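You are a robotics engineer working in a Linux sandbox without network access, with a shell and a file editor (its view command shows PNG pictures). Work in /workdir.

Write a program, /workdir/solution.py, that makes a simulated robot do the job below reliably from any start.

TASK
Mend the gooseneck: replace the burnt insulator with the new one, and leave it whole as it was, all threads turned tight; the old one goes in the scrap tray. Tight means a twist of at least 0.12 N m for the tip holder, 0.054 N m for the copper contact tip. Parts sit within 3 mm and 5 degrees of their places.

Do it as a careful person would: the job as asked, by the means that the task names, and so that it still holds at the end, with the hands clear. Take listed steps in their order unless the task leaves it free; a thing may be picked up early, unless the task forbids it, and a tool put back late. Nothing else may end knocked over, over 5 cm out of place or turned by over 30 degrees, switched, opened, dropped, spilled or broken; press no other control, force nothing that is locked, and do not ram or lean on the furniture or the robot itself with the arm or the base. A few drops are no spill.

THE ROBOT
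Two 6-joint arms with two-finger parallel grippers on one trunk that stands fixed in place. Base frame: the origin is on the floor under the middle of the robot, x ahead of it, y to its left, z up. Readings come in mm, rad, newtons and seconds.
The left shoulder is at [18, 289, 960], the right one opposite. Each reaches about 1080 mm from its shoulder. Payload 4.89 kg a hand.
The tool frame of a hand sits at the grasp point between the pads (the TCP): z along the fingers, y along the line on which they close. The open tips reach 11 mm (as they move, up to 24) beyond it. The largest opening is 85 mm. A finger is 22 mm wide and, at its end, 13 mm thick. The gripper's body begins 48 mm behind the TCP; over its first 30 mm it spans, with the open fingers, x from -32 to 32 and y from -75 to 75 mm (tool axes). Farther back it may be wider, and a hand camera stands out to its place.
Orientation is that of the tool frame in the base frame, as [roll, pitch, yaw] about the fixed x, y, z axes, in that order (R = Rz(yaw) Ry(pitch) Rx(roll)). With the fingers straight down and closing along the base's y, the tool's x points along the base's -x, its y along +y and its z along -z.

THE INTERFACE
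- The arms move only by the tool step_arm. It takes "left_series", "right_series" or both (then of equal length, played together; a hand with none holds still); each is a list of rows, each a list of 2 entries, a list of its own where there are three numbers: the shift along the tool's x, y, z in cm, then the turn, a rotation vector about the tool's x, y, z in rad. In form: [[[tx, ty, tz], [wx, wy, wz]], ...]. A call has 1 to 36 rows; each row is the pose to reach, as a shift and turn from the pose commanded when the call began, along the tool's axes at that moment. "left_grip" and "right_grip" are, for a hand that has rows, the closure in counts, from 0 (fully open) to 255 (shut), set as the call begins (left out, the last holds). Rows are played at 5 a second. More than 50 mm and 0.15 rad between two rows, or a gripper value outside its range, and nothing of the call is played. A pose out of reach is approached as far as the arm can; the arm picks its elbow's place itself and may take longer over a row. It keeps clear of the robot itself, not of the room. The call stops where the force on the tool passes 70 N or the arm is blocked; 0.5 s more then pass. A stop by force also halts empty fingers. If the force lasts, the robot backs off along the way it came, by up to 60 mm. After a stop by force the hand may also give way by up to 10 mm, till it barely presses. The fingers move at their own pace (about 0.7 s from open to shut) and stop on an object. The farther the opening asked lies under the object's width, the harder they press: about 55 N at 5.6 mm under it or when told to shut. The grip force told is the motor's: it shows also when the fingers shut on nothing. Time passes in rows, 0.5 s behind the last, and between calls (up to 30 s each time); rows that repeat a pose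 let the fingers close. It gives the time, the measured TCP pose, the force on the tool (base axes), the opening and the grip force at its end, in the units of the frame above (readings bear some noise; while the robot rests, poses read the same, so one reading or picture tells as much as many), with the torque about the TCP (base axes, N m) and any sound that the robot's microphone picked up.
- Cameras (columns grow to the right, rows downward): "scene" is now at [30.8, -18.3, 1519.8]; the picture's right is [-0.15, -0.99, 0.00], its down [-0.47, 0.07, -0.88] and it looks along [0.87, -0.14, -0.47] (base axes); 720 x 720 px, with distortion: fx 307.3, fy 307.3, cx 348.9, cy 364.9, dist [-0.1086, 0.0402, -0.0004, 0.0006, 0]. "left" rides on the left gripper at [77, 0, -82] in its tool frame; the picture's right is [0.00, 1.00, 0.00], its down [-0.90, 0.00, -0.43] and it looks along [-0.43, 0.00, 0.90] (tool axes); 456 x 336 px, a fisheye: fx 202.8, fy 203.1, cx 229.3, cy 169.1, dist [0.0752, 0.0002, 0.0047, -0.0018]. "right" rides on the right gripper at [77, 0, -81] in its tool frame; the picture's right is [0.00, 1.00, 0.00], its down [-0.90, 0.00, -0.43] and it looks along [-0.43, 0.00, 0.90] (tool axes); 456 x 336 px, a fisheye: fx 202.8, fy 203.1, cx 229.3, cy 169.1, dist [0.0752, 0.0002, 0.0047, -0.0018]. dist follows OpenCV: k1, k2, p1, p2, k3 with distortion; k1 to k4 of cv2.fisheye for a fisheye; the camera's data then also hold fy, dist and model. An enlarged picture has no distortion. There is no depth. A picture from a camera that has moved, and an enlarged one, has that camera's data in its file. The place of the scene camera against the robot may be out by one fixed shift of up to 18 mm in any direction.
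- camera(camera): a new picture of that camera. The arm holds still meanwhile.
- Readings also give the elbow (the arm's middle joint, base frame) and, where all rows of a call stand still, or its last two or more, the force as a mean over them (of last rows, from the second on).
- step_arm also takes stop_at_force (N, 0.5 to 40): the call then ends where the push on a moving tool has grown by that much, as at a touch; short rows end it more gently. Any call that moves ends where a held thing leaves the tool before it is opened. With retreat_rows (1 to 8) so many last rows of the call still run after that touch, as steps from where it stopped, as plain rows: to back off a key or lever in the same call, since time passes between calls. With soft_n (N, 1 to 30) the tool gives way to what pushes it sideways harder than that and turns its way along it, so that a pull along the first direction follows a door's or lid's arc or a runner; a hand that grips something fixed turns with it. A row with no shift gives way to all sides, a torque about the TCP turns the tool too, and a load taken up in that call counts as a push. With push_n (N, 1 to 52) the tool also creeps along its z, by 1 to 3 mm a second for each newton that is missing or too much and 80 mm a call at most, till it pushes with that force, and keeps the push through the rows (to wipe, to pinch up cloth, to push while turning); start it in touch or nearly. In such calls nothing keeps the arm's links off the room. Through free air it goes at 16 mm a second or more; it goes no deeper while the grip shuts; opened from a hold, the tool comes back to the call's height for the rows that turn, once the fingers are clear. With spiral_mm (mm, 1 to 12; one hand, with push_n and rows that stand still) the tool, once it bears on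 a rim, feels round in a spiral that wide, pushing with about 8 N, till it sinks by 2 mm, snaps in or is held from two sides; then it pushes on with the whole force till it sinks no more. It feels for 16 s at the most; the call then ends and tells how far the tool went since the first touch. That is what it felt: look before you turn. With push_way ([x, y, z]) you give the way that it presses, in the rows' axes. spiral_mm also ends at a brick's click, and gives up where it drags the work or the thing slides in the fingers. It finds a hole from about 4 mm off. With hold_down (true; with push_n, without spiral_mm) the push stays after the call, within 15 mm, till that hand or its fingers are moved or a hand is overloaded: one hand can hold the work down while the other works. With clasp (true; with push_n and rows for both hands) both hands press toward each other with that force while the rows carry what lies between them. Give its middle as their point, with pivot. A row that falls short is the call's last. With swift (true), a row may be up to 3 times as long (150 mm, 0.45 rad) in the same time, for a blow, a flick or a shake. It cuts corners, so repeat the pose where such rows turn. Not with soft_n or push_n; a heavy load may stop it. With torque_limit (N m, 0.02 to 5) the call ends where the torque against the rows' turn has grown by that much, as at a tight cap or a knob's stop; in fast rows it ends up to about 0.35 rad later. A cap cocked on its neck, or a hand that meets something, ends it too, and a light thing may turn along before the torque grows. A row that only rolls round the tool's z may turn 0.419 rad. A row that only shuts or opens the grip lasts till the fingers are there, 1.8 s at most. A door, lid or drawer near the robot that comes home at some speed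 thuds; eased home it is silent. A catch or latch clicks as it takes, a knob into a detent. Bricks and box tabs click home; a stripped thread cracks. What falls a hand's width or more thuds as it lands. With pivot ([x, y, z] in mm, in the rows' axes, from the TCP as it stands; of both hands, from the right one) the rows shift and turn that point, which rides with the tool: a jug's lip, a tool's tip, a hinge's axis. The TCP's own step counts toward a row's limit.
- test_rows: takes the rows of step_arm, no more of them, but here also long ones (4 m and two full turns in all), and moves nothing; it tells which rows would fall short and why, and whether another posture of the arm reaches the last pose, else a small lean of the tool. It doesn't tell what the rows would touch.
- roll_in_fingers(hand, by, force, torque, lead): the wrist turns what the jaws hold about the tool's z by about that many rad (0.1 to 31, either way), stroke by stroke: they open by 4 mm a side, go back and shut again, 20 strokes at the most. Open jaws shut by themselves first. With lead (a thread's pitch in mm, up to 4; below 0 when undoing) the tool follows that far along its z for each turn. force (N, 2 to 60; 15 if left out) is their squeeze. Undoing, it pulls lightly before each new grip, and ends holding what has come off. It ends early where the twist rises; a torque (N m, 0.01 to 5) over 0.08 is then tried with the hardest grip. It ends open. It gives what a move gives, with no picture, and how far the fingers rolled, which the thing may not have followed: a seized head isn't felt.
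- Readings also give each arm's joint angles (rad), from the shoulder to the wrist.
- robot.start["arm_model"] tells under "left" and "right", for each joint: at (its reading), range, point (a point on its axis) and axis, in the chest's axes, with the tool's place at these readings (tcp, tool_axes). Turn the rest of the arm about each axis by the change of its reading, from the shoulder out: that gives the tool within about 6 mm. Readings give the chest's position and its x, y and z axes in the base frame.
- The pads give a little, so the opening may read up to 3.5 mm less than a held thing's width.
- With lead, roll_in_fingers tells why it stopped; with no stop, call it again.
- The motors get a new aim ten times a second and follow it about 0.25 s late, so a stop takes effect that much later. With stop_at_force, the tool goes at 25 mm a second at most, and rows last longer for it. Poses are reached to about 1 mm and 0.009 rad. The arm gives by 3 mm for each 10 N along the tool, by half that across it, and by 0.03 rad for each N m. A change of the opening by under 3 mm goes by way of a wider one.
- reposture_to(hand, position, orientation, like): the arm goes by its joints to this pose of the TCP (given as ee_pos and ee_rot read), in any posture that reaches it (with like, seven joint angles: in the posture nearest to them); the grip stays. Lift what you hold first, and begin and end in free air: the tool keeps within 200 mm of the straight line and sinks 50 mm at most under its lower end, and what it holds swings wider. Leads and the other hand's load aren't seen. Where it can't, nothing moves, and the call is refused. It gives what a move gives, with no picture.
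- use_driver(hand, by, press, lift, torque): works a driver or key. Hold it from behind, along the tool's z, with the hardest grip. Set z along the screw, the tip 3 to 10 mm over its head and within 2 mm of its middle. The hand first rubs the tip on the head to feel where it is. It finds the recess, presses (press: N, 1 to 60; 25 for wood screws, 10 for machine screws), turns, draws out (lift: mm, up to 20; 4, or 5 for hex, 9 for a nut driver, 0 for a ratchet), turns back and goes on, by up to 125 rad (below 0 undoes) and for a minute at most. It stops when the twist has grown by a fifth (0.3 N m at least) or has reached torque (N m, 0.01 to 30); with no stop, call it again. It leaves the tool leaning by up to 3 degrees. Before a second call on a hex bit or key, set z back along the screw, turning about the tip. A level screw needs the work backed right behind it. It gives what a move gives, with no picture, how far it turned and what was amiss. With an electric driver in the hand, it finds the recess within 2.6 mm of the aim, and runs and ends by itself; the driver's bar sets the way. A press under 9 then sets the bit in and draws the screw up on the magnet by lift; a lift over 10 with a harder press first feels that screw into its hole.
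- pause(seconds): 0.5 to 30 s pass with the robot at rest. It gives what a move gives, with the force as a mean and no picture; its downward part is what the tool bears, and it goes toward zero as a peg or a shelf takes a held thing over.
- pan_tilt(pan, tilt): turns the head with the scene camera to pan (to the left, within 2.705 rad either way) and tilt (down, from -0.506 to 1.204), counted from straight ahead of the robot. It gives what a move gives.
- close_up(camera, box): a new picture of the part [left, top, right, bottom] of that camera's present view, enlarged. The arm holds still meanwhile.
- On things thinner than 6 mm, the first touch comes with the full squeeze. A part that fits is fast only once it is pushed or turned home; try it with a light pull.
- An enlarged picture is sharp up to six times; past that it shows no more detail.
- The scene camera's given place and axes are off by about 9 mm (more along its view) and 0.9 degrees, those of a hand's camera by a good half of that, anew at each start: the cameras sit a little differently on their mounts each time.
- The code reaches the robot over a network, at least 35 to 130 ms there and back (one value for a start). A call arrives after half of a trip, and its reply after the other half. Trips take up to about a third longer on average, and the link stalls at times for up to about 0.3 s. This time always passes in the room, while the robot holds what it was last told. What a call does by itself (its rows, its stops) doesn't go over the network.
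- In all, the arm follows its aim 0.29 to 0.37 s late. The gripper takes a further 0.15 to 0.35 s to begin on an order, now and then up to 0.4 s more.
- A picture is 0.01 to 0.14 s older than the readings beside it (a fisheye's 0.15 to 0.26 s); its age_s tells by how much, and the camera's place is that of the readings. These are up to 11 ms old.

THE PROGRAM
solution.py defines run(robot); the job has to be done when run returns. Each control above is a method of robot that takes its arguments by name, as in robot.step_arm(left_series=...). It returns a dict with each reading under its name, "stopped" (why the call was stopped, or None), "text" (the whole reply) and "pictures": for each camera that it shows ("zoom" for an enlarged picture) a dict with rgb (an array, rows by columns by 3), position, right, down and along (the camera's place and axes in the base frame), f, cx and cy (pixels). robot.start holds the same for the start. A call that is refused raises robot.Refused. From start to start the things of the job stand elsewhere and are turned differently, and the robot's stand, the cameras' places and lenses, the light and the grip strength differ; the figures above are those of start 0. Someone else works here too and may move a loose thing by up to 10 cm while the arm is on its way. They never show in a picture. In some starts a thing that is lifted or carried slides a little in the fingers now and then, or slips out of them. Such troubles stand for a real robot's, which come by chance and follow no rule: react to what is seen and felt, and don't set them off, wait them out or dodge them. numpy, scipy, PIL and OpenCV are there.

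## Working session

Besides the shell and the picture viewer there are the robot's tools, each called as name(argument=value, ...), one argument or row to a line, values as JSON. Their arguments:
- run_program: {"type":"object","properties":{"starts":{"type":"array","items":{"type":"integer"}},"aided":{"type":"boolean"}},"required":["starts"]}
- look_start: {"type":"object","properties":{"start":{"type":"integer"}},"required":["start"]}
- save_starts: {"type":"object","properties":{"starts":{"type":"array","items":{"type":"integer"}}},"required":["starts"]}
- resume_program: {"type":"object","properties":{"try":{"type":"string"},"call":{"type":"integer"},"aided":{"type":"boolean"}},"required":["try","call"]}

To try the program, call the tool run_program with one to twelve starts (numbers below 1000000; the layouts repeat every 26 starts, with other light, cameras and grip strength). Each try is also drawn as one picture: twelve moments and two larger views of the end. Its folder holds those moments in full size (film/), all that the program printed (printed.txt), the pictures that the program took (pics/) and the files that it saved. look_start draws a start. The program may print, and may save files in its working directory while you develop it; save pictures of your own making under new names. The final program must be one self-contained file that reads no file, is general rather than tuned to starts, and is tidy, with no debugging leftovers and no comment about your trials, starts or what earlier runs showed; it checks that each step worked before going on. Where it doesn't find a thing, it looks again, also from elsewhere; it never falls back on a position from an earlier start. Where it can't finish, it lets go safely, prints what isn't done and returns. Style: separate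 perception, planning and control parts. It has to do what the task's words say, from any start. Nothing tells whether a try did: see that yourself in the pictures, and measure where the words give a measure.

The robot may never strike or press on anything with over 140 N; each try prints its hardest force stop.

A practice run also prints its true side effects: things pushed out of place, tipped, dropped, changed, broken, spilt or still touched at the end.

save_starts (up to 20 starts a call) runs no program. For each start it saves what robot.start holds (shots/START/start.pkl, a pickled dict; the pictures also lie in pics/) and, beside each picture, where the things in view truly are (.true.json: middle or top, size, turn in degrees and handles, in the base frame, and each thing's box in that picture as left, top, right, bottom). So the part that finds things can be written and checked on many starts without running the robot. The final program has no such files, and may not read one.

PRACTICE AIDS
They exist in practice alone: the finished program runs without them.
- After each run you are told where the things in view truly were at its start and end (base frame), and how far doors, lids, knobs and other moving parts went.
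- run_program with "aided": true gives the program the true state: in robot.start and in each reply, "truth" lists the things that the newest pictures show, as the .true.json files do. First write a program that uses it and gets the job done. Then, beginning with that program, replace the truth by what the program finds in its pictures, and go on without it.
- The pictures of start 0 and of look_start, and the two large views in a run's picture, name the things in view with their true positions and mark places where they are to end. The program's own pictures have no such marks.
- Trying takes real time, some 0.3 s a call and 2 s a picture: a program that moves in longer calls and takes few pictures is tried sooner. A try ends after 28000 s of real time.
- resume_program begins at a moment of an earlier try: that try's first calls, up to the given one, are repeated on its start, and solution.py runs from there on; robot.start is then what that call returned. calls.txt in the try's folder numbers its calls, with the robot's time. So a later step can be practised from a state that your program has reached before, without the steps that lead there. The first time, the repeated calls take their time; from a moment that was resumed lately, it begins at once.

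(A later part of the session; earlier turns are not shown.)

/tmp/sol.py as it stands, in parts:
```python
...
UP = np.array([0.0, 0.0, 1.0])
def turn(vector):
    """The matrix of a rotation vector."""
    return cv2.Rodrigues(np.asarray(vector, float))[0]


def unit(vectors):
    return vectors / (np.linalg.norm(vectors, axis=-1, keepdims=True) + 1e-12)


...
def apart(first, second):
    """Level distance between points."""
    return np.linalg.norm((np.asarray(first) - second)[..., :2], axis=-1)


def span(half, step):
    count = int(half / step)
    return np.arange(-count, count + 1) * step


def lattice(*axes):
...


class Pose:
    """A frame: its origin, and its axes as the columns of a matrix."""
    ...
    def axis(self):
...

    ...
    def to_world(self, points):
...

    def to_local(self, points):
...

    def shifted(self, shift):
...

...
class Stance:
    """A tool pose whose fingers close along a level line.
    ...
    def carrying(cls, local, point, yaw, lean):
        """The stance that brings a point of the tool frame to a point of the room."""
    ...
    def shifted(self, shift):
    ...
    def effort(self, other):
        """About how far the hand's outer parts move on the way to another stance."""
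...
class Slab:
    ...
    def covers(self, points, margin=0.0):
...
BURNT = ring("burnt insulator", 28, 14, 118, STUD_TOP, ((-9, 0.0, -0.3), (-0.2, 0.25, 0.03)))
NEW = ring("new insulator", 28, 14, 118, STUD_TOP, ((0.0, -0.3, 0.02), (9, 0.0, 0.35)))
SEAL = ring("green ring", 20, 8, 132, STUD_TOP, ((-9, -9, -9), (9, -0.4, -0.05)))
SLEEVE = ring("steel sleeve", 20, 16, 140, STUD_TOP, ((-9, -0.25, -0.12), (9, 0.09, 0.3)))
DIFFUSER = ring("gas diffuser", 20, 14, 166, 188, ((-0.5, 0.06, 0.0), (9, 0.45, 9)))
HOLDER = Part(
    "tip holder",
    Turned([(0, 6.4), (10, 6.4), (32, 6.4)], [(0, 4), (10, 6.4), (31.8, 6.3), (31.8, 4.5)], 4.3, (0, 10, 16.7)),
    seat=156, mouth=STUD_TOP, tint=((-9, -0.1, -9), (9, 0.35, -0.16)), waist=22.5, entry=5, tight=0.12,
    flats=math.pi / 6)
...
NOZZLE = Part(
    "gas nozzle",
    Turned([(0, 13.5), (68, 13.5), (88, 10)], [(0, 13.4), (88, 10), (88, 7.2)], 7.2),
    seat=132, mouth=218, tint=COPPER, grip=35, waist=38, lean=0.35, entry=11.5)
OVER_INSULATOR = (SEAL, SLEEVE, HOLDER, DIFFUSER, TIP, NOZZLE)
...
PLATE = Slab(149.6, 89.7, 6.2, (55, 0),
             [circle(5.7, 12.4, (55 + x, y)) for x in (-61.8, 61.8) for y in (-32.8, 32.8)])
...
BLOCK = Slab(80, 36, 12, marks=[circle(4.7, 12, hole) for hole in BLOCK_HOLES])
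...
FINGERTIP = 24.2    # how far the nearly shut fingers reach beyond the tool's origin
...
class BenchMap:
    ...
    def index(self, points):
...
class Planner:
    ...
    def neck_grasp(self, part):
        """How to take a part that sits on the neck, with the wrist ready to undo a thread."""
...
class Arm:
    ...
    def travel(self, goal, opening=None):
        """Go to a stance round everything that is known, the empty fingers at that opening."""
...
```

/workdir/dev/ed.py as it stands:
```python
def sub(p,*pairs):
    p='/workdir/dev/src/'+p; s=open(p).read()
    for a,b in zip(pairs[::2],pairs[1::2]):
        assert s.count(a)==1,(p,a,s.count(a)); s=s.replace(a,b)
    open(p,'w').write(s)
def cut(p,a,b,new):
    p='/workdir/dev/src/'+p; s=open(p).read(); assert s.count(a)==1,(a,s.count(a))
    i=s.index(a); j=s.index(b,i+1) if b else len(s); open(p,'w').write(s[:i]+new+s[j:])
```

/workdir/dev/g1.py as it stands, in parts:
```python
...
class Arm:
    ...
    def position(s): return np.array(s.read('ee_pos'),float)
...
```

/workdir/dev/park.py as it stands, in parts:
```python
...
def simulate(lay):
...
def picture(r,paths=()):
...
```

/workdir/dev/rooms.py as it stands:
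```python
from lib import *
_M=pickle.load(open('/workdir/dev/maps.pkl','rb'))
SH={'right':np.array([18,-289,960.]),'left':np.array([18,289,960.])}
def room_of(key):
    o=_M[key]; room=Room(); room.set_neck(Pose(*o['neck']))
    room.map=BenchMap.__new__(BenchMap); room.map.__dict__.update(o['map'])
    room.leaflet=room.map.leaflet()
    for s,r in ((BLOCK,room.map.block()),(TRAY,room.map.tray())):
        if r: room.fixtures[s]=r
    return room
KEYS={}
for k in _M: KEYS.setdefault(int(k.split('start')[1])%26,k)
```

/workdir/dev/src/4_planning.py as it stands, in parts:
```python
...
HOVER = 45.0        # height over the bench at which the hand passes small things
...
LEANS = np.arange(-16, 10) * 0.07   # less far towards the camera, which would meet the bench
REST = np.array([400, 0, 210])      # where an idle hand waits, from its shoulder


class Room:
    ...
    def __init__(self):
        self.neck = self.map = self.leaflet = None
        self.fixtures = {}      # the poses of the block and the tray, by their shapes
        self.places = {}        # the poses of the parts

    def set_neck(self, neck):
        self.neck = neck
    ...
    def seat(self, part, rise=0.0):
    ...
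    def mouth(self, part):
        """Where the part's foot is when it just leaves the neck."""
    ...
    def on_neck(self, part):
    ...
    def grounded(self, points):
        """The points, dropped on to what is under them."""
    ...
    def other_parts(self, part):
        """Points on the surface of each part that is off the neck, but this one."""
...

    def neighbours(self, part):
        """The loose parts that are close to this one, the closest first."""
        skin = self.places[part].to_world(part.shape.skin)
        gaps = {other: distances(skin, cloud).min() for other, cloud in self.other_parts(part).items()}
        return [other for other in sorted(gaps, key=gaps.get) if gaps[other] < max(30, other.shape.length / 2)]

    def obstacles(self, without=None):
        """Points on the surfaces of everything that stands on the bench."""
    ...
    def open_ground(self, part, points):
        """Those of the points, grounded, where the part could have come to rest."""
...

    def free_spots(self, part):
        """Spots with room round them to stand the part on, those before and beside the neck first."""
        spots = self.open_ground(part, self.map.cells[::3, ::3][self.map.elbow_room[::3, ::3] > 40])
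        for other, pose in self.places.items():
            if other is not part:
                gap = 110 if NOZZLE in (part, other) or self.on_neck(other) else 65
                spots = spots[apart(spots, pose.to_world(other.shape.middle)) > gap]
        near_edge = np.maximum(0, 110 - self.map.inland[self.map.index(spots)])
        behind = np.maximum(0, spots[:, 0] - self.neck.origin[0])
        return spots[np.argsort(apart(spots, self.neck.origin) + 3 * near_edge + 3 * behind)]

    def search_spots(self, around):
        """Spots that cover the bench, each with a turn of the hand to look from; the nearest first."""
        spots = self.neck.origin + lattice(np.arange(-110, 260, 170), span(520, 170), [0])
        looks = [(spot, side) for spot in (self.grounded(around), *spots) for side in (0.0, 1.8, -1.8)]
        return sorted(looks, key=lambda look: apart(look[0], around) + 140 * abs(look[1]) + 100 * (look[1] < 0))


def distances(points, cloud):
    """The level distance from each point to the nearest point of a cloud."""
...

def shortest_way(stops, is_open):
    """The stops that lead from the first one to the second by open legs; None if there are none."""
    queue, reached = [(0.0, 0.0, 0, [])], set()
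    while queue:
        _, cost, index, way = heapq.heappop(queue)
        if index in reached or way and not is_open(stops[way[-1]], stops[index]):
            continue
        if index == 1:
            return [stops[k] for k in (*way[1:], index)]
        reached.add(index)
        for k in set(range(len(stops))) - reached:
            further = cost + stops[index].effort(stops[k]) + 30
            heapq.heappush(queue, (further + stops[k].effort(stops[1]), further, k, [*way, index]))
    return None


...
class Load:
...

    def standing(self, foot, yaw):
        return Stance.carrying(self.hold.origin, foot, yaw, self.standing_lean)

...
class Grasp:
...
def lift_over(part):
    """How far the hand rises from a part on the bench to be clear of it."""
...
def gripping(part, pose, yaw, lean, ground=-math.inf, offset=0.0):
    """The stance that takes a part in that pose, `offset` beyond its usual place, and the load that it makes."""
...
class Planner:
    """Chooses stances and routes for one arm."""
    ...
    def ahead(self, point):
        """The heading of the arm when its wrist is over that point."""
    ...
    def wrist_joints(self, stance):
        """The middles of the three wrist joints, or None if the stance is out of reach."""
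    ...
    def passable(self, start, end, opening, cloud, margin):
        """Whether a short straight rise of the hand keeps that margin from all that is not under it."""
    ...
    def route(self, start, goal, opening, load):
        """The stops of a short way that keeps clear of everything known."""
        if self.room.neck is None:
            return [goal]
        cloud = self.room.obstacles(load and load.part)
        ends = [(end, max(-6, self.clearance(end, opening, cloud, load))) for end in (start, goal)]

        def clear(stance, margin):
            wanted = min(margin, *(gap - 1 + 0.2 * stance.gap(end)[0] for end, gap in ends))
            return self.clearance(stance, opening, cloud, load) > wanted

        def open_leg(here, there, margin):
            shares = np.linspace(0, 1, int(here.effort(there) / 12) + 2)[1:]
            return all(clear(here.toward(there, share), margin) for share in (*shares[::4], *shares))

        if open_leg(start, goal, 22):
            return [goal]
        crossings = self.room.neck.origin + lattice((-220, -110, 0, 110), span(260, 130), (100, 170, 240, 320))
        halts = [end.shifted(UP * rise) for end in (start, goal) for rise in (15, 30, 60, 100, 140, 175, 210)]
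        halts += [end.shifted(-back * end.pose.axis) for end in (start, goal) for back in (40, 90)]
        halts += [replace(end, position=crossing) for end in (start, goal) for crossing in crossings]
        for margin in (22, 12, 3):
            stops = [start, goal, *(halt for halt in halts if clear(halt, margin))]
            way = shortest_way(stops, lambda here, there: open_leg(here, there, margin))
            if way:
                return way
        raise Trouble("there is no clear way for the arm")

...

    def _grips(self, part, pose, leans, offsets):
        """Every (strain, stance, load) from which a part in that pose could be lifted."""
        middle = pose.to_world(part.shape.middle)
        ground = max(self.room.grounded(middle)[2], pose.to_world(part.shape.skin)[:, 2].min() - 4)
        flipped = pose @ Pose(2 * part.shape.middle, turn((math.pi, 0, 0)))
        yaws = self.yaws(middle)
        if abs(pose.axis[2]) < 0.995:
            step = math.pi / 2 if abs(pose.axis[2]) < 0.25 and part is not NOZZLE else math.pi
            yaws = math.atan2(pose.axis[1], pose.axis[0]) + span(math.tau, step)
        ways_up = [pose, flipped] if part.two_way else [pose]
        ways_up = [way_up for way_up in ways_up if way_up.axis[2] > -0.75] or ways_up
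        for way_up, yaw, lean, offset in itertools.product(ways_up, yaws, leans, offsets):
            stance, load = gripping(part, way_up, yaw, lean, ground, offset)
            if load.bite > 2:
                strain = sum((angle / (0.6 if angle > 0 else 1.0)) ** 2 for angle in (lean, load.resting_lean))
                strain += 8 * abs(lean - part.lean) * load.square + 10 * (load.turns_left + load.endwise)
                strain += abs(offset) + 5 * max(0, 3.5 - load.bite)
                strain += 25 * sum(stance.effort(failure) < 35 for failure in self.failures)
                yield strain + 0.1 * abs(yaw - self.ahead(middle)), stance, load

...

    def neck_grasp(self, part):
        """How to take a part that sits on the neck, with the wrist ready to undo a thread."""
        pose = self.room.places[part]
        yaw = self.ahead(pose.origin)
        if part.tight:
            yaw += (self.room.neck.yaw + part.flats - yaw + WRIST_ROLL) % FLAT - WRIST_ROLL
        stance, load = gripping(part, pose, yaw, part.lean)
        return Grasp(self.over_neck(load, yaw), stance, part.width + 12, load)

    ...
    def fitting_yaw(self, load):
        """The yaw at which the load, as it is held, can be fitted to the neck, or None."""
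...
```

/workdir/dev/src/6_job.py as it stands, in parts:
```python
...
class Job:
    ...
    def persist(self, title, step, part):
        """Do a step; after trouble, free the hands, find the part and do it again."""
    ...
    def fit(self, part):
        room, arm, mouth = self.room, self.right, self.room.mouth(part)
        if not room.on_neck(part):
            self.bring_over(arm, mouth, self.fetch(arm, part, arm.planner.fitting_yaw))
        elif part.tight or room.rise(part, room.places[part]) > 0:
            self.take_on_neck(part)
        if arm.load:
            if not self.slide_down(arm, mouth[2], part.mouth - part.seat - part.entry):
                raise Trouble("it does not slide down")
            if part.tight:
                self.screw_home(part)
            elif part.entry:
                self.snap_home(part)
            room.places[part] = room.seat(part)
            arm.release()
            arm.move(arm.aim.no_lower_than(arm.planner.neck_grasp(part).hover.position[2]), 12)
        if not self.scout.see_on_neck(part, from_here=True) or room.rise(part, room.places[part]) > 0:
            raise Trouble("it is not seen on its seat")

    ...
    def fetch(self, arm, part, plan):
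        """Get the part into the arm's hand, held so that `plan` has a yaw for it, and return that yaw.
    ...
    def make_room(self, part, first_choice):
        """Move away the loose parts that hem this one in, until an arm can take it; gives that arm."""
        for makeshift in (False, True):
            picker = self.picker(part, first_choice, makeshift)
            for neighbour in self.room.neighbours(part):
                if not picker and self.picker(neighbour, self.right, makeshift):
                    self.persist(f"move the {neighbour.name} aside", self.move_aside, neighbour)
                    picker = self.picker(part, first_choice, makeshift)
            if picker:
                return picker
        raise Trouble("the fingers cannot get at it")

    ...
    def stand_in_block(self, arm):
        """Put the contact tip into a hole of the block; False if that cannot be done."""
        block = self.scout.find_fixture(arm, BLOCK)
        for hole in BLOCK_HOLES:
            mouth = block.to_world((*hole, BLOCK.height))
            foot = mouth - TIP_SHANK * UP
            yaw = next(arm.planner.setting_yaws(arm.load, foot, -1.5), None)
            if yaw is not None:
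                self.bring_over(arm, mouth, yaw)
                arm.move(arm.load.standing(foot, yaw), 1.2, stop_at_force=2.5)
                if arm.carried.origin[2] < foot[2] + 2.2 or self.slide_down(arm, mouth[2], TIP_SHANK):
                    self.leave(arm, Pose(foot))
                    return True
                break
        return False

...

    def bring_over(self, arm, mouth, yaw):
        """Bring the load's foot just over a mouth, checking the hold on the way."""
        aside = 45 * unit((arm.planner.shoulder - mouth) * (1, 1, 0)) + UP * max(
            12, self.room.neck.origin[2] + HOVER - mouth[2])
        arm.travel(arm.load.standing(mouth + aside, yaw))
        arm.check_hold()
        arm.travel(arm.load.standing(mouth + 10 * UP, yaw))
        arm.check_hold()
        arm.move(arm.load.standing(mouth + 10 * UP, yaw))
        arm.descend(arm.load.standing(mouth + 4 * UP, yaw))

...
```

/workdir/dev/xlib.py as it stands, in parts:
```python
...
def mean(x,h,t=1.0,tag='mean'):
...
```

View /tmp/m.png

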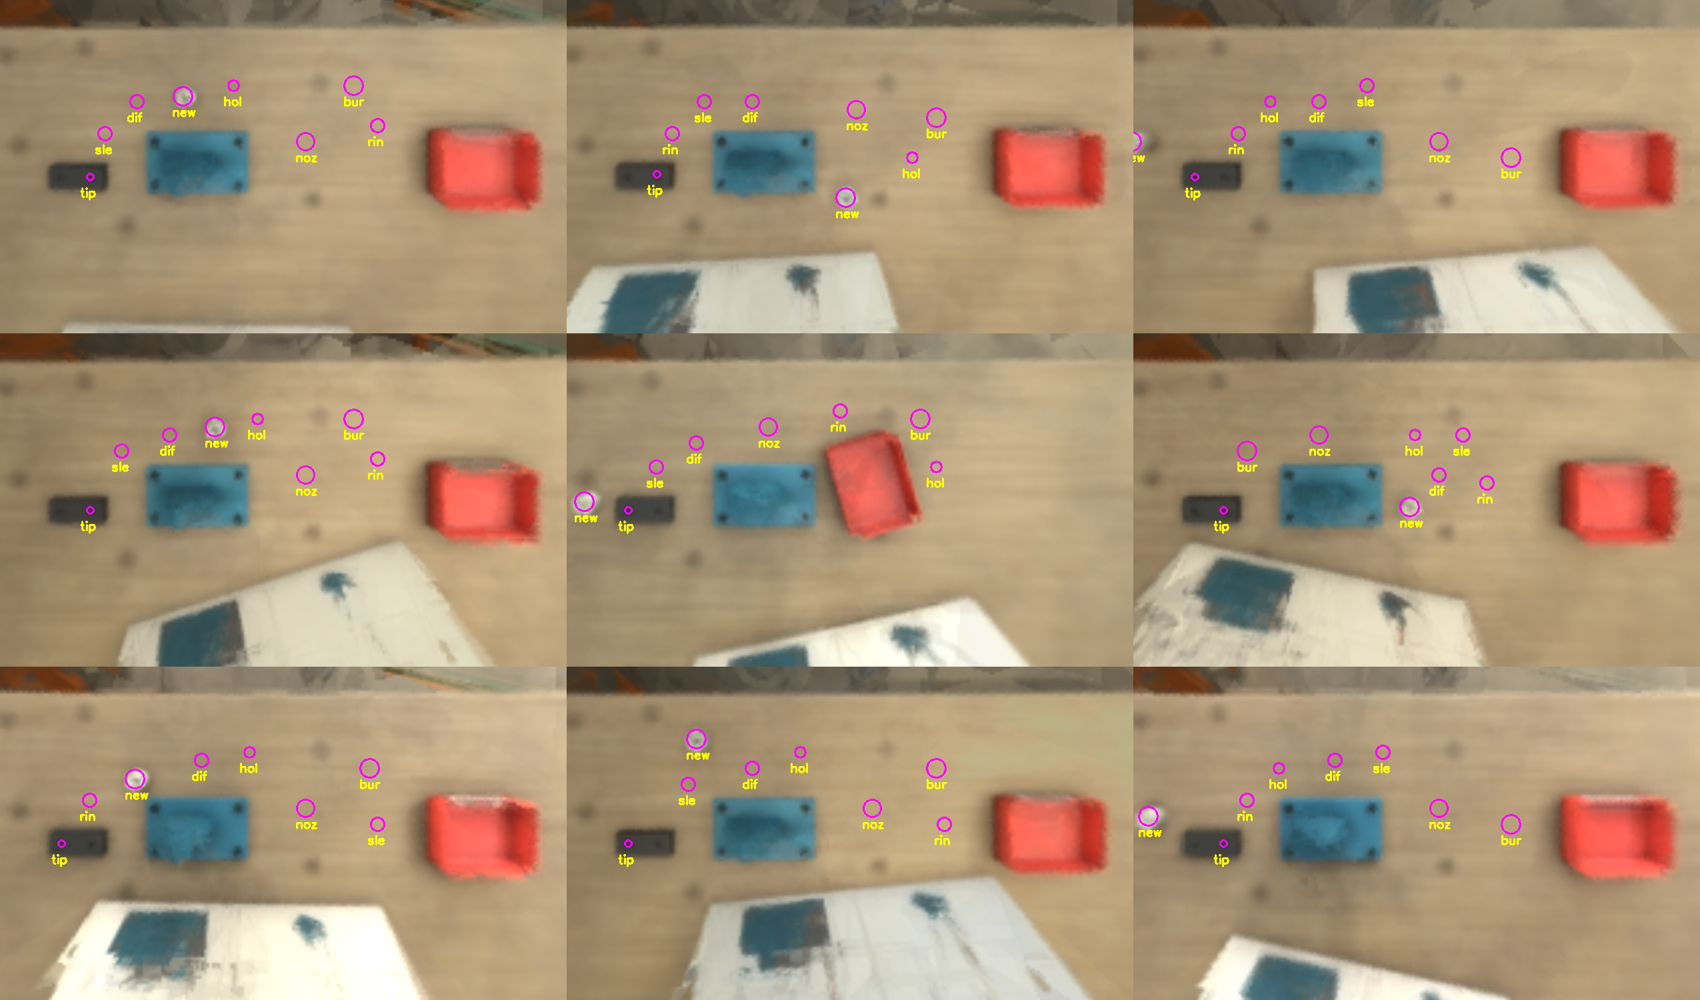

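```bash
cd /workdir/dev; cp -r src src_030; cat > /tmp/e.py <<'E'
import sys; sys.path.insert(0,'/workdir/dev')
from ed import *
sub('4_planning.py',
'''REST = np.array([400, 0, 210])      # where an idle hand waits, from its shoulder
''','''REST = np.array([400, 0, 210])      # where an idle hand waits, from its shoulder
GATE = np.array([-55, 0, 0])        # where loads pass between the neck and the open bench, in the neck's frame
''',
'''        self.places = {}        # the poses of the parts
''','''        self.places = {}        # the poses of the parts
        self.hemmed_in = None   # a part that the others are being moved away from
''',
'''    def neighbours(self, part):
        """The loose parts that are close to this one, the closest first."""
        skin = self.places[part].to_world(part.shape.skin)
        gaps = {other: distances(skin, cloud).min() for other, cloud in self.other_parts(part).items()}
        return [other for other in sorted(gaps, key=gaps.get) if gaps[other] < max(30, other.shape.length / 2)]
''','''    def neighbours(self, part, reach):
        """The loose parts within some reach of this one, the closest and tallest first."""
        skin = self.places[part].to_world(part.shape.skin)
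        gaps = {other: distances(skin, cloud).min() - other.shape.length / 3
                for other, cloud in self.other_parts(part).items()}
        return [other for other in sorted(gaps, key=gaps.get) if gaps[other] < reach]
''')
cut('4_planning.py','    def free_spots(self, part):','    def search_spots','''    def peril(self, part, start, end):
        """How unwise it is to carry the part straight between these points.

        Were it to fall, it should land softly on open bench: not on the plate or
        on another part, where it would glance off, nor near the edge or far back.
        """
        points = np.linspace(start, end, 15)
        over_things = PLATE.covers(self.neck.to_local(points), 22)
        for cloud in self.other_parts(part).values():
            over_things |= apart(points, cloud.mean(0)) < 25
        near_edge = np.maximum(0, 150 - self.map.inland[self.map.index(points)])
        _, _, height = np.moveaxis(points - self.neck.origin, -1, 0)
        far_back = np.maximum(0, points[..., 0] - self.neck.origin[0])
        per_mm = (0.5 + 6 * over_things + (near_edge + far_back) / 30) * height / 120
        return per_mm.mean(0) * np.linalg.norm(end - start, axis=-1)

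    def free_spots(self, part):
        """Spots with room round them to stand the part on, those with a safe and short way to the neck first."""
        spots = self.open_ground(part, self.map.cells[::3, ::3][self.map.elbow_room[::3, ::3] > 40])
        for other, pose in self.places.items():
            if other is not part:
                gap = 190 if other is self.hemmed_in else 110 if NOZZLE in (part, other) or self.on_neck(other) else 65
                spots = spots[apart(spots, pose.to_world(other.shape.middle)) > gap]
        gate = self.neck.to_world(GATE + UP * part.mouth)
        leave_free = 220 if part is NOZZLE else 0       # the small parts need the near spots
        cost = self.peril(part, spots + UP * HOVER, gate) + 5 * np.maximum(0, leave_free - apart(spots, gate))
        cost += 3 * np.maximum(0, 130 - self.map.inland[self.map.index(spots)]) + apart(spots, gate)
        return spots[np.argsort(cost)]

''')
sub('4_planning.py',
'''def shortest_way(stops, is_open):
    """The stops that lead from the first one to the second by open legs; None if there are none."""''',
'''def best_way(stops, is_open, toll):
    """The stops that lead most cheaply from the first one to the second by open legs; None if there are none."""''',
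'''            further = cost + stops[index].effort(stops[k]) + 30
''','''            further = cost + stops[index].effort(stops[k]) + toll(stops[index], stops[k]) + 40
''',
'''        """The stops of a short way that keeps clear of everything known."""''',
'''        """The stops of a short way that keeps clear of everything known and is safe for the load."""''',
'''        if open_leg(start, goal, 22):
            return [goal]
        crossings = self.room.neck.origin + lattice((-220, -110, 0, 110), span(260, 130), (100, 170, 240, 320))
''','''        def toll(here, there):
            return self.room.peril(load.part, load.middle(here), load.middle(there)) if load else 0.0

        if toll(start, goal) < 80 and open_leg(start, goal, 22):
            return [goal]
        neck, levels = self.room.neck, [end.position[2] - self.room.neck.origin[2] for end in (start, goal)]
        crossings = [*neck.origin + lattice((-220, -110, 0, 110), span(260, 130), (100, 170, 240, 320)),
                     *neck.to_world(lattice((GATE[0], 170), span(90, 90), (*levels, np.mean(levels))))]
''',
'''            way = shortest_way(stops, lambda here, there: open_leg(here, there, margin))''',
'''            way = best_way(stops, lambda here, there: open_leg(here, there, margin), toll)''',
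'''    def standing(self, foot, yaw):
''','''    def middle(self, stance):
        return stance.pose.to_world(self.hold.to_world(self.part.shape.middle))

    def standing(self, foot, yaw):
''')
cut('4_planning.py','    def _grips(self, part, pose, leans, offsets):','    def neck_grasp','''    def _grips(self, part, pose, leans, offsets, skews):
        """Every (strain, stance, load, width) from which a part in that pose could be lifted.

        A part that lies askew between the fingers needs more width, and is turned into line as they close.
        """
        middle = pose.to_world(part.shape.middle)
        ground = max(self.room.grounded(middle)[2], pose.to_world(part.shape.skin)[:, 2].min() - 4)
        flipped = pose @ Pose(2 * part.shape.middle, turn((math.pi, 0, 0)))
        yaws = self.yaws(middle)
        if abs(pose.axis[2]) < 0.995:
            step = math.pi / 2 if abs(pose.axis[2]) < 0.25 and part is not NOZZLE else math.pi
            yaws = math.atan2(pose.axis[1], pose.axis[0]) + span(math.tau, step)
        ways_up = [pose, flipped] if part.two_way else [pose]
        ways_up = [way_up for way_up in ways_up if way_up.axis[2] > -0.75] or ways_up
        for way_up, yaw, lean, offset in itertools.product(ways_up, yaws, leans, offsets):
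            stance, load = gripping(part, way_up, yaw, lean, ground, offset)
            if load.bite > 2:
                strain = sum((angle / (0.6 if angle > 0 else 1.0)) ** 2 for angle in (lean, load.resting_lean))
                strain += 8 * abs(lean - part.lean) * load.square + 10 * (load.turns_left + load.endwise)
                strain += abs(offset) + 5 * max(0, 3.5 - load.bite) + 0.1 * abs(yaw - self.ahead(middle))
                for skew in skews:
                    skewed = Stance.carrying(UP * FINGERTIP, stance.pose.to_world(UP * FINGERTIP), yaw + skew, lean)
                    failed = sum(skewed.effort(failure) < 35 for failure in self.failures)
                    yield strain + 40 * abs(skew) + 25 * failed, skewed, load, load.width + 30 * abs(skew)

    def grasp(self, part, makeshift=True):
        """How to take a resting part, or None.  A makeshift hold may only serve to move it into the open."""
        cloud, pose = self.room.obstacles(part), self.room.places[part]
        approaches = ((0, 3, 18, True), (2, 0, 12, True), (4, 0, 12, False), (16, -2, 7, True), (18, -2, 7, False))
        stages = [(10, LEANS, [0], [0]), (math.inf, LEANS[1::3], span(14, 3.5), [0]),
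                  (math.inf, LEANS[1::3], span(7, 7), (-0.6, -0.4, -0.2, 0.2, 0.4, 0.6))]
        for most, *choices in stages if makeshift else stages[:1]:
            grips = [(strain, stance, load, width) for strain, stance, load, width in self._grips(part, pose, *choices)
                     if strain < most and self.passable(stance, stance, width + 7, cloud, -2)]
            options = itertools.product(grips, approaches)
            for grip, approach in sorted(options, key=lambda option: option[0][0] + option[1][0]):
                (strain, stance, load, width), (risk, margin, play, straight_down) = grip, approach
                way = UP if straight_down else -stance.pose.axis
                hover = stance.shifted(way / way[2] * lift_over(part))
                if strain + risk < most and self.passable(stance, hover, width + play, cloud, margin):
                    return Grasp(hover, stance, width + play, load)
        return None

''')
sub('6_job.py',
'''            self.bring_over(arm, mouth, self.fetch(arm, part, arm.planner.fitting_yaw))
''','''            yaw = self.fetch(arm, part, arm.planner.fitting_yaw)
            self.bring_over(arm, room.neck.to_world(GATE + UP * (part.mouth + 12)), mouth, yaw)
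''',
'''        for makeshift in (False, True):
            picker = self.picker(part, first_choice, makeshift)
            for neighbour in self.room.neighbours(part):
                if not picker and self.picker(neighbour, self.right, makeshift):
                    self.persist(f"move the {neighbour.name} aside", self.move_aside, neighbour)
''','''        for makeshift, reach in ((False, 22), (True, 120)):
            picker = self.picker(part, first_choice, makeshift)
            for neighbour in self.room.neighbours(part, reach):
                if not picker and self.picker(neighbour, self.right, makeshift):
                    self.room.hemmed_in = part
                    self.persist(f"move the {neighbour.name} aside", self.move_aside, neighbour)
                    self.room.hemmed_in = None
''',
'''                self.bring_over(arm, mouth, yaw)
''','''                self.bring_over(arm, mouth + UP * (HOVER - BLOCK.height), mouth, yaw)
''',
'''    def bring_over(self, arm, mouth, yaw):
        """Bring the load's foot just over a mouth, checking the hold on the way."""
        aside = 45 * unit((arm.planner.shoulder - mouth) * (1, 1, 0)) + UP * max(
            12, self.room.neck.origin[2] + HOVER - mouth[2])
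        arm.travel(arm.load.standing(mouth + aside, yaw))
''','''    def bring_over(self, arm, halt, mouth, yaw):
        """Bring the load's foot just over a mouth, by way of a halt at which the hold is checked."""
        arm.travel(arm.load.standing(halt, yaw))
''')
E
python /tmp/e.py
cat > paths.py <<'E'
from park import *
def paths_of(r):
    P=Planner(r,SH['right']); out=[]; info=[]
    places=dict(r.places)
    for part in (NEW,*OVER_INSULATOR):
        g=P.grasp(part)
        if not g: info.append(f'{part.name}: no grasp'); r.places[part]=r.seat(part); continue
        yaw=P.fitting_yaw(g.load)
        if yaw is None: info.append(f'{part.name}: no yaw'); r.places[part]=r.seat(part); continue
        goal=g.load.standing(r.neck.to_world(GATE+UP*(part.mouth+12)),yaw); t=time.process_time()
        way=P.route(g.hover,goal,part.width,g.load); over=g.load.standing(r.mouth(part)+10*UP,yaw)
        way+=P.route(goal,over,part.width,g.load)
        pts=[g.load.middle(s) for s in (g.hover,*way)]; out.append(pts)
        info.append(f"{part.name[:12]:12s} reach={P.wrist_joints(goal) is not None} cpu{time.process_time()-t:.1f} "+' '.join(str(tuple(int(x) for x in p-r.neck.origin)) for p in pts))
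        r.places[part]=r.seat(part)
    r.places=places
    return out,info
if __name__=='__main__':
    lays=[int(a) for a in sys.argv[1:]]; ims=[]
    for lay in lays:
        r=simulate(lay); ps,info=paths_of(r); ims.append(picture(r,ps)); print(lay,r.neck.origin.round()); print('   '+'\n   '.join(info))
    rows=[np.hstack(ims[k:k+3]) for k in range(0,len(ims),3)]; im=np.vstack(rows); Image.fromarray(im).resize((im.shape[1]*2//3,im.shape[0]*2//3)).save('/tmp/m.png')
E
export OMP_NUM_THREADS=1 OPENBLAS_NUM_THREADS=1; time python paths.py 0 1 2 6 9 13 18 25 5
```

```text
Traceback (most recent call last):
  File "/workdir/dev/paths.py", line 21, in <module>
    r=simulate(lay); ps,info=paths_of(r); ims.append(picture(r,ps)); print(lay,r.neck.origin.round()); print('   '+'\n   '.join(info))
                             ~~~~~~~~^^^
  File "/workdir/dev/paths.py", line 11, in paths_of
    way=P.route(g.hover,goal,part.width,g.load); over=g.load.standing(r.mouth(part)+10*UP,yaw)
  File "/tmp/sol.py", line 1122, in route
    raise Trouble("there is no clear way for the arm")
lib.Trouble: there is no clear way for the arm

real	1m3.592s
user	1m0.280s
sys	0m0.741s
```

View /tmp/m.png

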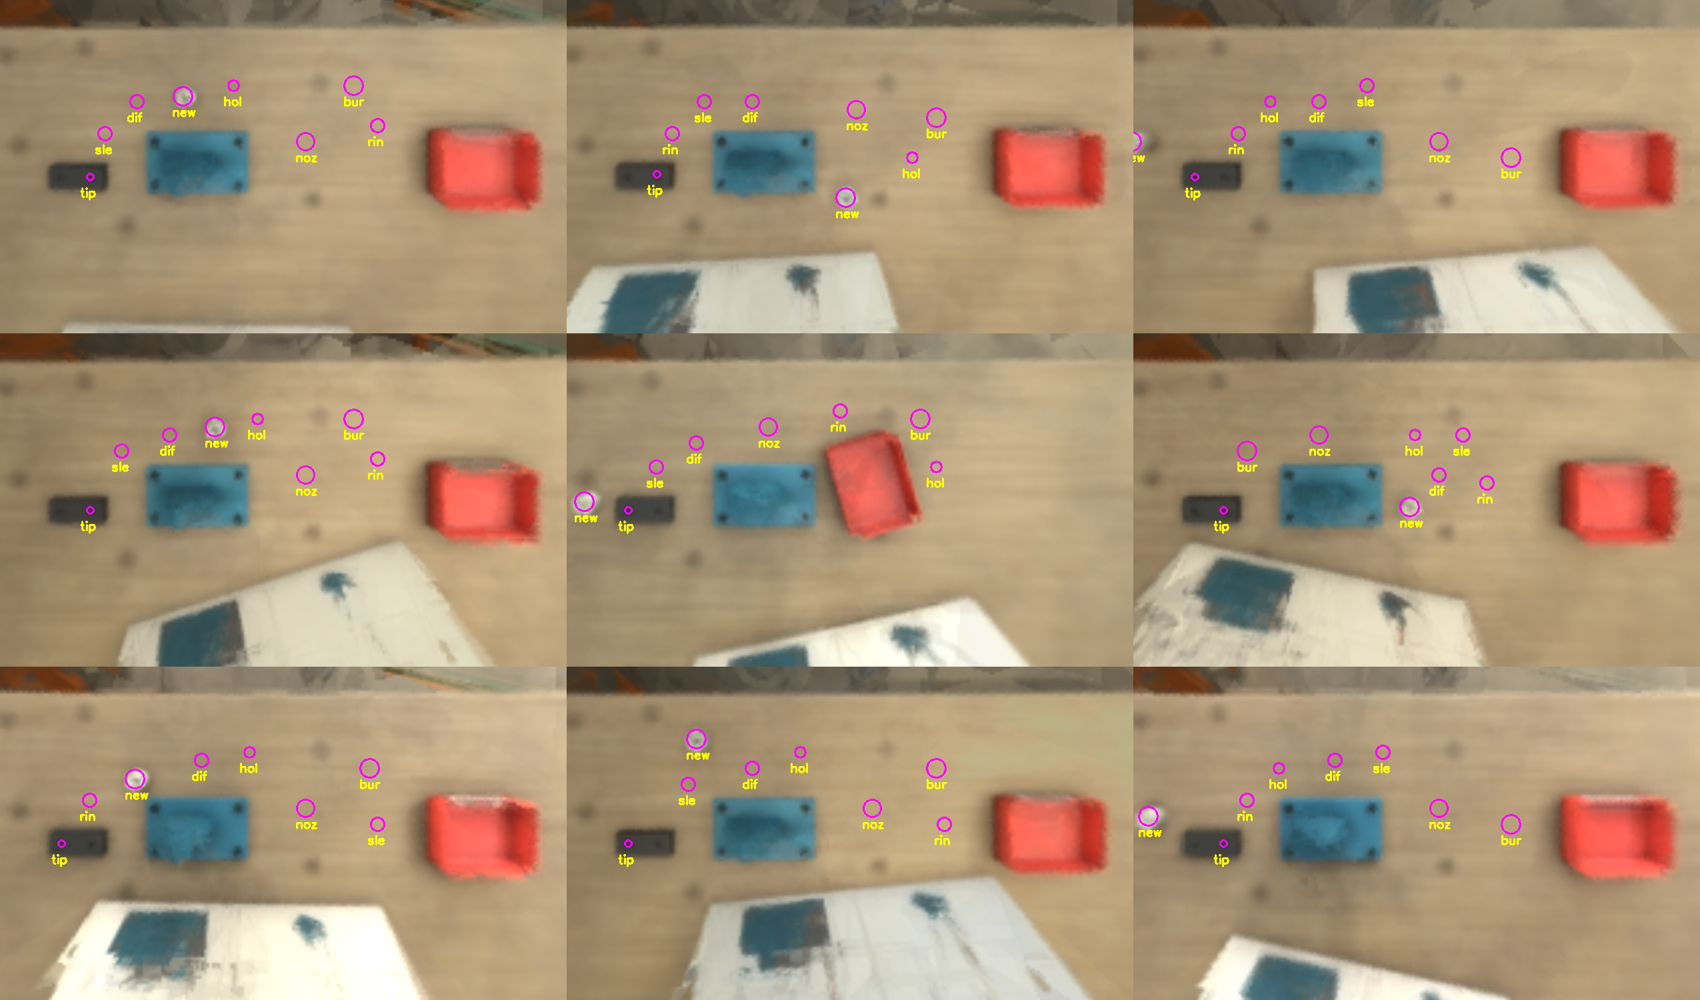

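```bash
cd /workdir/dev; cat > /tmp/a.py <<'E'
import sys; sys.path.insert(0,'/workdir/dev')
from rooms import *
def stretch(P,st):
    old=P.STRETCH; P.STRETCH=9999; j=P.wrist_joints(st); P.STRETCH=old
    return round(np.linalg.norm(j[2]-P.shoulder)) if j is not None else None
for lay in (0,6,13):
    r=room_of(KEYS[lay]); P=Planner(r,SH['right']); print(lay,r.neck.origin.round())
    for part in (NEW,*OVER_INSULATOR):
        load=P.neck_grasp(part).load; yaw=P.ahead(r.neck.origin)+(2.8 if part.tight else 0)
        print('  ',part.name,[stretch(P,load.standing(r.neck.to_world(np.array(g)+UP*(part.mouth+12)),yaw)) for g in ((0,0,0),(-55,0,0),(-55,-15,0),(-55,-25,0))],stretch(P,load.standing(r.seat(part).origin,yaw)))
E
python /tmp/a.py
```

```text
0 [ 890. -140.  740.]Traceback (most recent call last):
  File "/tmp/a.py", line 9, in <module>
    load=P.neck_grasp(part).load; yaw=P.ahead(r.neck.origin)+(2.8 if part.tight else 0)
         ~~~~~~~~~~~~^^^^^^
  File "/tmp/sol.py", line 1184, in neck_grasp
    pose = self.room.places[part]
           ~~~~~~~~~~~~~~~~^^^^^^
KeyError: Part(name='new insulator', shape=<lib.Turned object at 0x7f8a44bcad50>, seat=118, mouth=164.5, tint=((0.0, -0.3, 0.02), (9, 0.0, 0.35)), grip=1.4, waist=5.0, lean=0.0, entry=0.0, tight=0.0, flats=0.0, two_way=True)
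```

```bash
cd /workdir/dev; sed -i 's/P=Planner(r,SH\[.right.\]); print/P=Planner(r,SH["right"]); r.places[NEW]=r.seat(NEW); print/' /tmp/a.py; python /tmp/a.py; python - <<'E'
import pickle
s=pickle.load(open('/workdir/shots/0/start.pkl','rb'))
print(s['arm_model']['right'])
E
```

```text
0 [ 890. -140.  740.]
   new insulator [806, 816, 802, 793] 792
   green ring [806, 816, 802, 793] 795
   steel sleeve [806, 816, 802, 793] 796
   tip holder [806, 816, 802, 793] 800
   gas diffuser [813, 823, 809, 800] 803
   contact tip [815, 825, 811, 802] 809
   gas nozzle [738, 749, 735, 726] 709
6 [ 890. -191.  740.]
   new insulator [799, 807, 793, 783] 785
   green ring [799, 807, 793, 783] 788
   steel sleeve [799, 807, 793, 783] 790
   tip holder [799, 807, 793, 783] 794
   gas diffuser [806, 814, 799, 790] 797
   contact tip [809, 816, 802, 792] 803
   gas nozzle [732, 740, 726, 717] 702
13 [840. -40. 740.]
   new insulator [781, 798, 784, 775] 766
   green ring [781, 798, 784, 775] 769
   steel sleeve [781, 798, 784, 775] 771
   tip holder [781, 798, 784, 775] 775
   gas diffuser [788, 805, 791, 782] 778
   contact tip [790, 807, 794, 785] 784
   gas nozzle [714, 731, 718, 709] 683
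{'at': [0.07016, -0.0939, 0.0, 1.55596, 1.46206, 1.5708, 0.07069], 'range': [[-2.96706, 2.96706], [-1.65806, 1.95477], [0.0, 0.0], [0.03491, 2.86234], [-1.15192, 4.76475], [-2.96706, 2.96706], [-3.05433, 3.05433]], 'point': [[60.0, -420.0, 0.0], [50.3, -282.3, 0.0], [50.3, -282.3, 0.0], [19.7, -415.8, 423.1], [408.5, -388.5, 465.7], [399.6, -261.8, 465.7], [499.3, -254.8, 365.7]], 'axis': [[0.0, 0.0, 1.0], [-0.0701, 0.9975, 0.0], [0.0, 0.0, 0.0], [-0.0701, 0.9975, 0.0], [0.0701, -0.9975, 0.0], [-0.9975, -0.0701, 0.0], [0.0, 0.0001, -1.0]], 'slides': [False, False, False, False, False, False, False], 'tcp': [499.3, -254.8, 223.6], 'tool_axes': [[-1.0, 0.0004, 0.0], [0.0004, 1.0, 0.0001], [0.0, 0.0001, -1.0]]}
```

```bash
cd /workdir/dev; sed -i "s/SH={.*/SH={'right':np.array([60,-420,960.]),'left':np.array([60,420,960.])}/" rooms.py; python /tmp/a.py; cat > /tmp/b.py <<'E'
import sys; sys.path.insert(0,'/workdir/dev')
from rooms import *
r=room_of(KEYS[6]); n=r.neck.origin
base={p:r.seat(p) for p in (NEW,SEAL)}
others={NOZZLE:Pose((802,-58,740)),BURNT:Pose((802,86,740)),HOLDER:Pose((826,-357,740)),DIFFUSER:Pose((802,-266,740))}
for head in (0.2,0.35,0.5):
  for drop in (None,NOZZLE):
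    r.places={**base,**{p:q for p,q in others.items() if p is not drop}}
    axes=turn(UP*head)@turn((0,math.pi/2,0)); pose=Pose(np.array([882,-138,750.])-axes@SLEEVE.shape.middle,axes)
    r.places[SLEEVE]=pose
    out=[]
    for side in SH:
        g=Planner(r,SH[side]).grasp(SLEEVE); out.append(g and (float(round(g.stance.yaw,2)),float(round(g.stance.lean,2)),float(g.opening)))
    print(head,drop and drop.name,out)
E
echo NEW; python /tmp/b.py; mv src src_new; cp -r src_030 src; echo OLD; python /tmp/b.py; rm -r src; mv src_new src
```

```text
0 [ 890. -140.  740.]
   new insulator [797, 816, 802, 793] 783
   green ring [797, 816, 802, 793] 786
   steel sleeve [797, 816, 802, 793] 788
   tip holder [797, 816, 802, 793] 792
   gas diffuser [804, 823, 809, 800] 794
   contact tip [807, 825, 811, 803] 801
   gas nozzle [730, 749, 736, 727] 700
6 [ 890. -191.  740.]
   new insulator [783, 799, 785, 776] 769
   green ring [783, 799, 785, 776] 772
   steel sleeve [783, 799, 785, 776] 774
   tip holder [783, 799, 785, 776] 778
   gas diffuser [791, 806, 792, 783] 781
   contact tip [793, 808, 795, 786] 787
   gas nozzle [716, 732, 719, 710] 686
13 [840. -40. 740.]
   new insulator [789, 814, 801, 793] 775
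   green ring [789, 814, 801, 793] 778
   steel sleeve [789, 814, 801, 793] 780
   tip holder [789, 814, 801, 793] 784
   gas diffuser [796, 821, 808, 800] 786
   contact tip [799, 823, 811, 802] 793
   gas nozzle [722, 747, 735, 727] 692
NEW
0.2 None [(-1.37, 0.21, 34.0), (-2.94, -1.05, 27.0)]
0.2 gas nozzle [(-1.37, 0.21, 34.0), (-2.94, -1.05, 27.0)]
0.35 None [(-1.22, 0.21, 34.0), (-1.22, 0.42, 34.0)]
0.35 gas nozzle [(-1.22, 0.21, 34.0), (-1.22, 0.42, 34.0)]
0.5 None [(-1.27, 0.21, 40.0), (-1.27, 0.42, 34.0)]
0.5 gas nozzle [(-1.07, 0.21, 34.0), (-1.07, 0.42, 34.0)]
OLD
0.2 None [(-1.37, 0.21, 34.0), (-2.94, -1.05, 27.0)]
0.2 gas nozzle [(-1.37, 0.21, 34.0), (-2.94, -1.05, 27.0)]
0.35 None [(-1.22, 0.21, 34.0), (-1.22, 0.42, 34.0)]
0.35 gas nozzle [(-1.22, 0.21, 34.0), (-1.22, 0.42, 34.0)]
0.5 None [None, None]
0.5 gas nozzle [(-1.07, 0.21, 34.0), (-1.07, 0.42, 34.0)]
```

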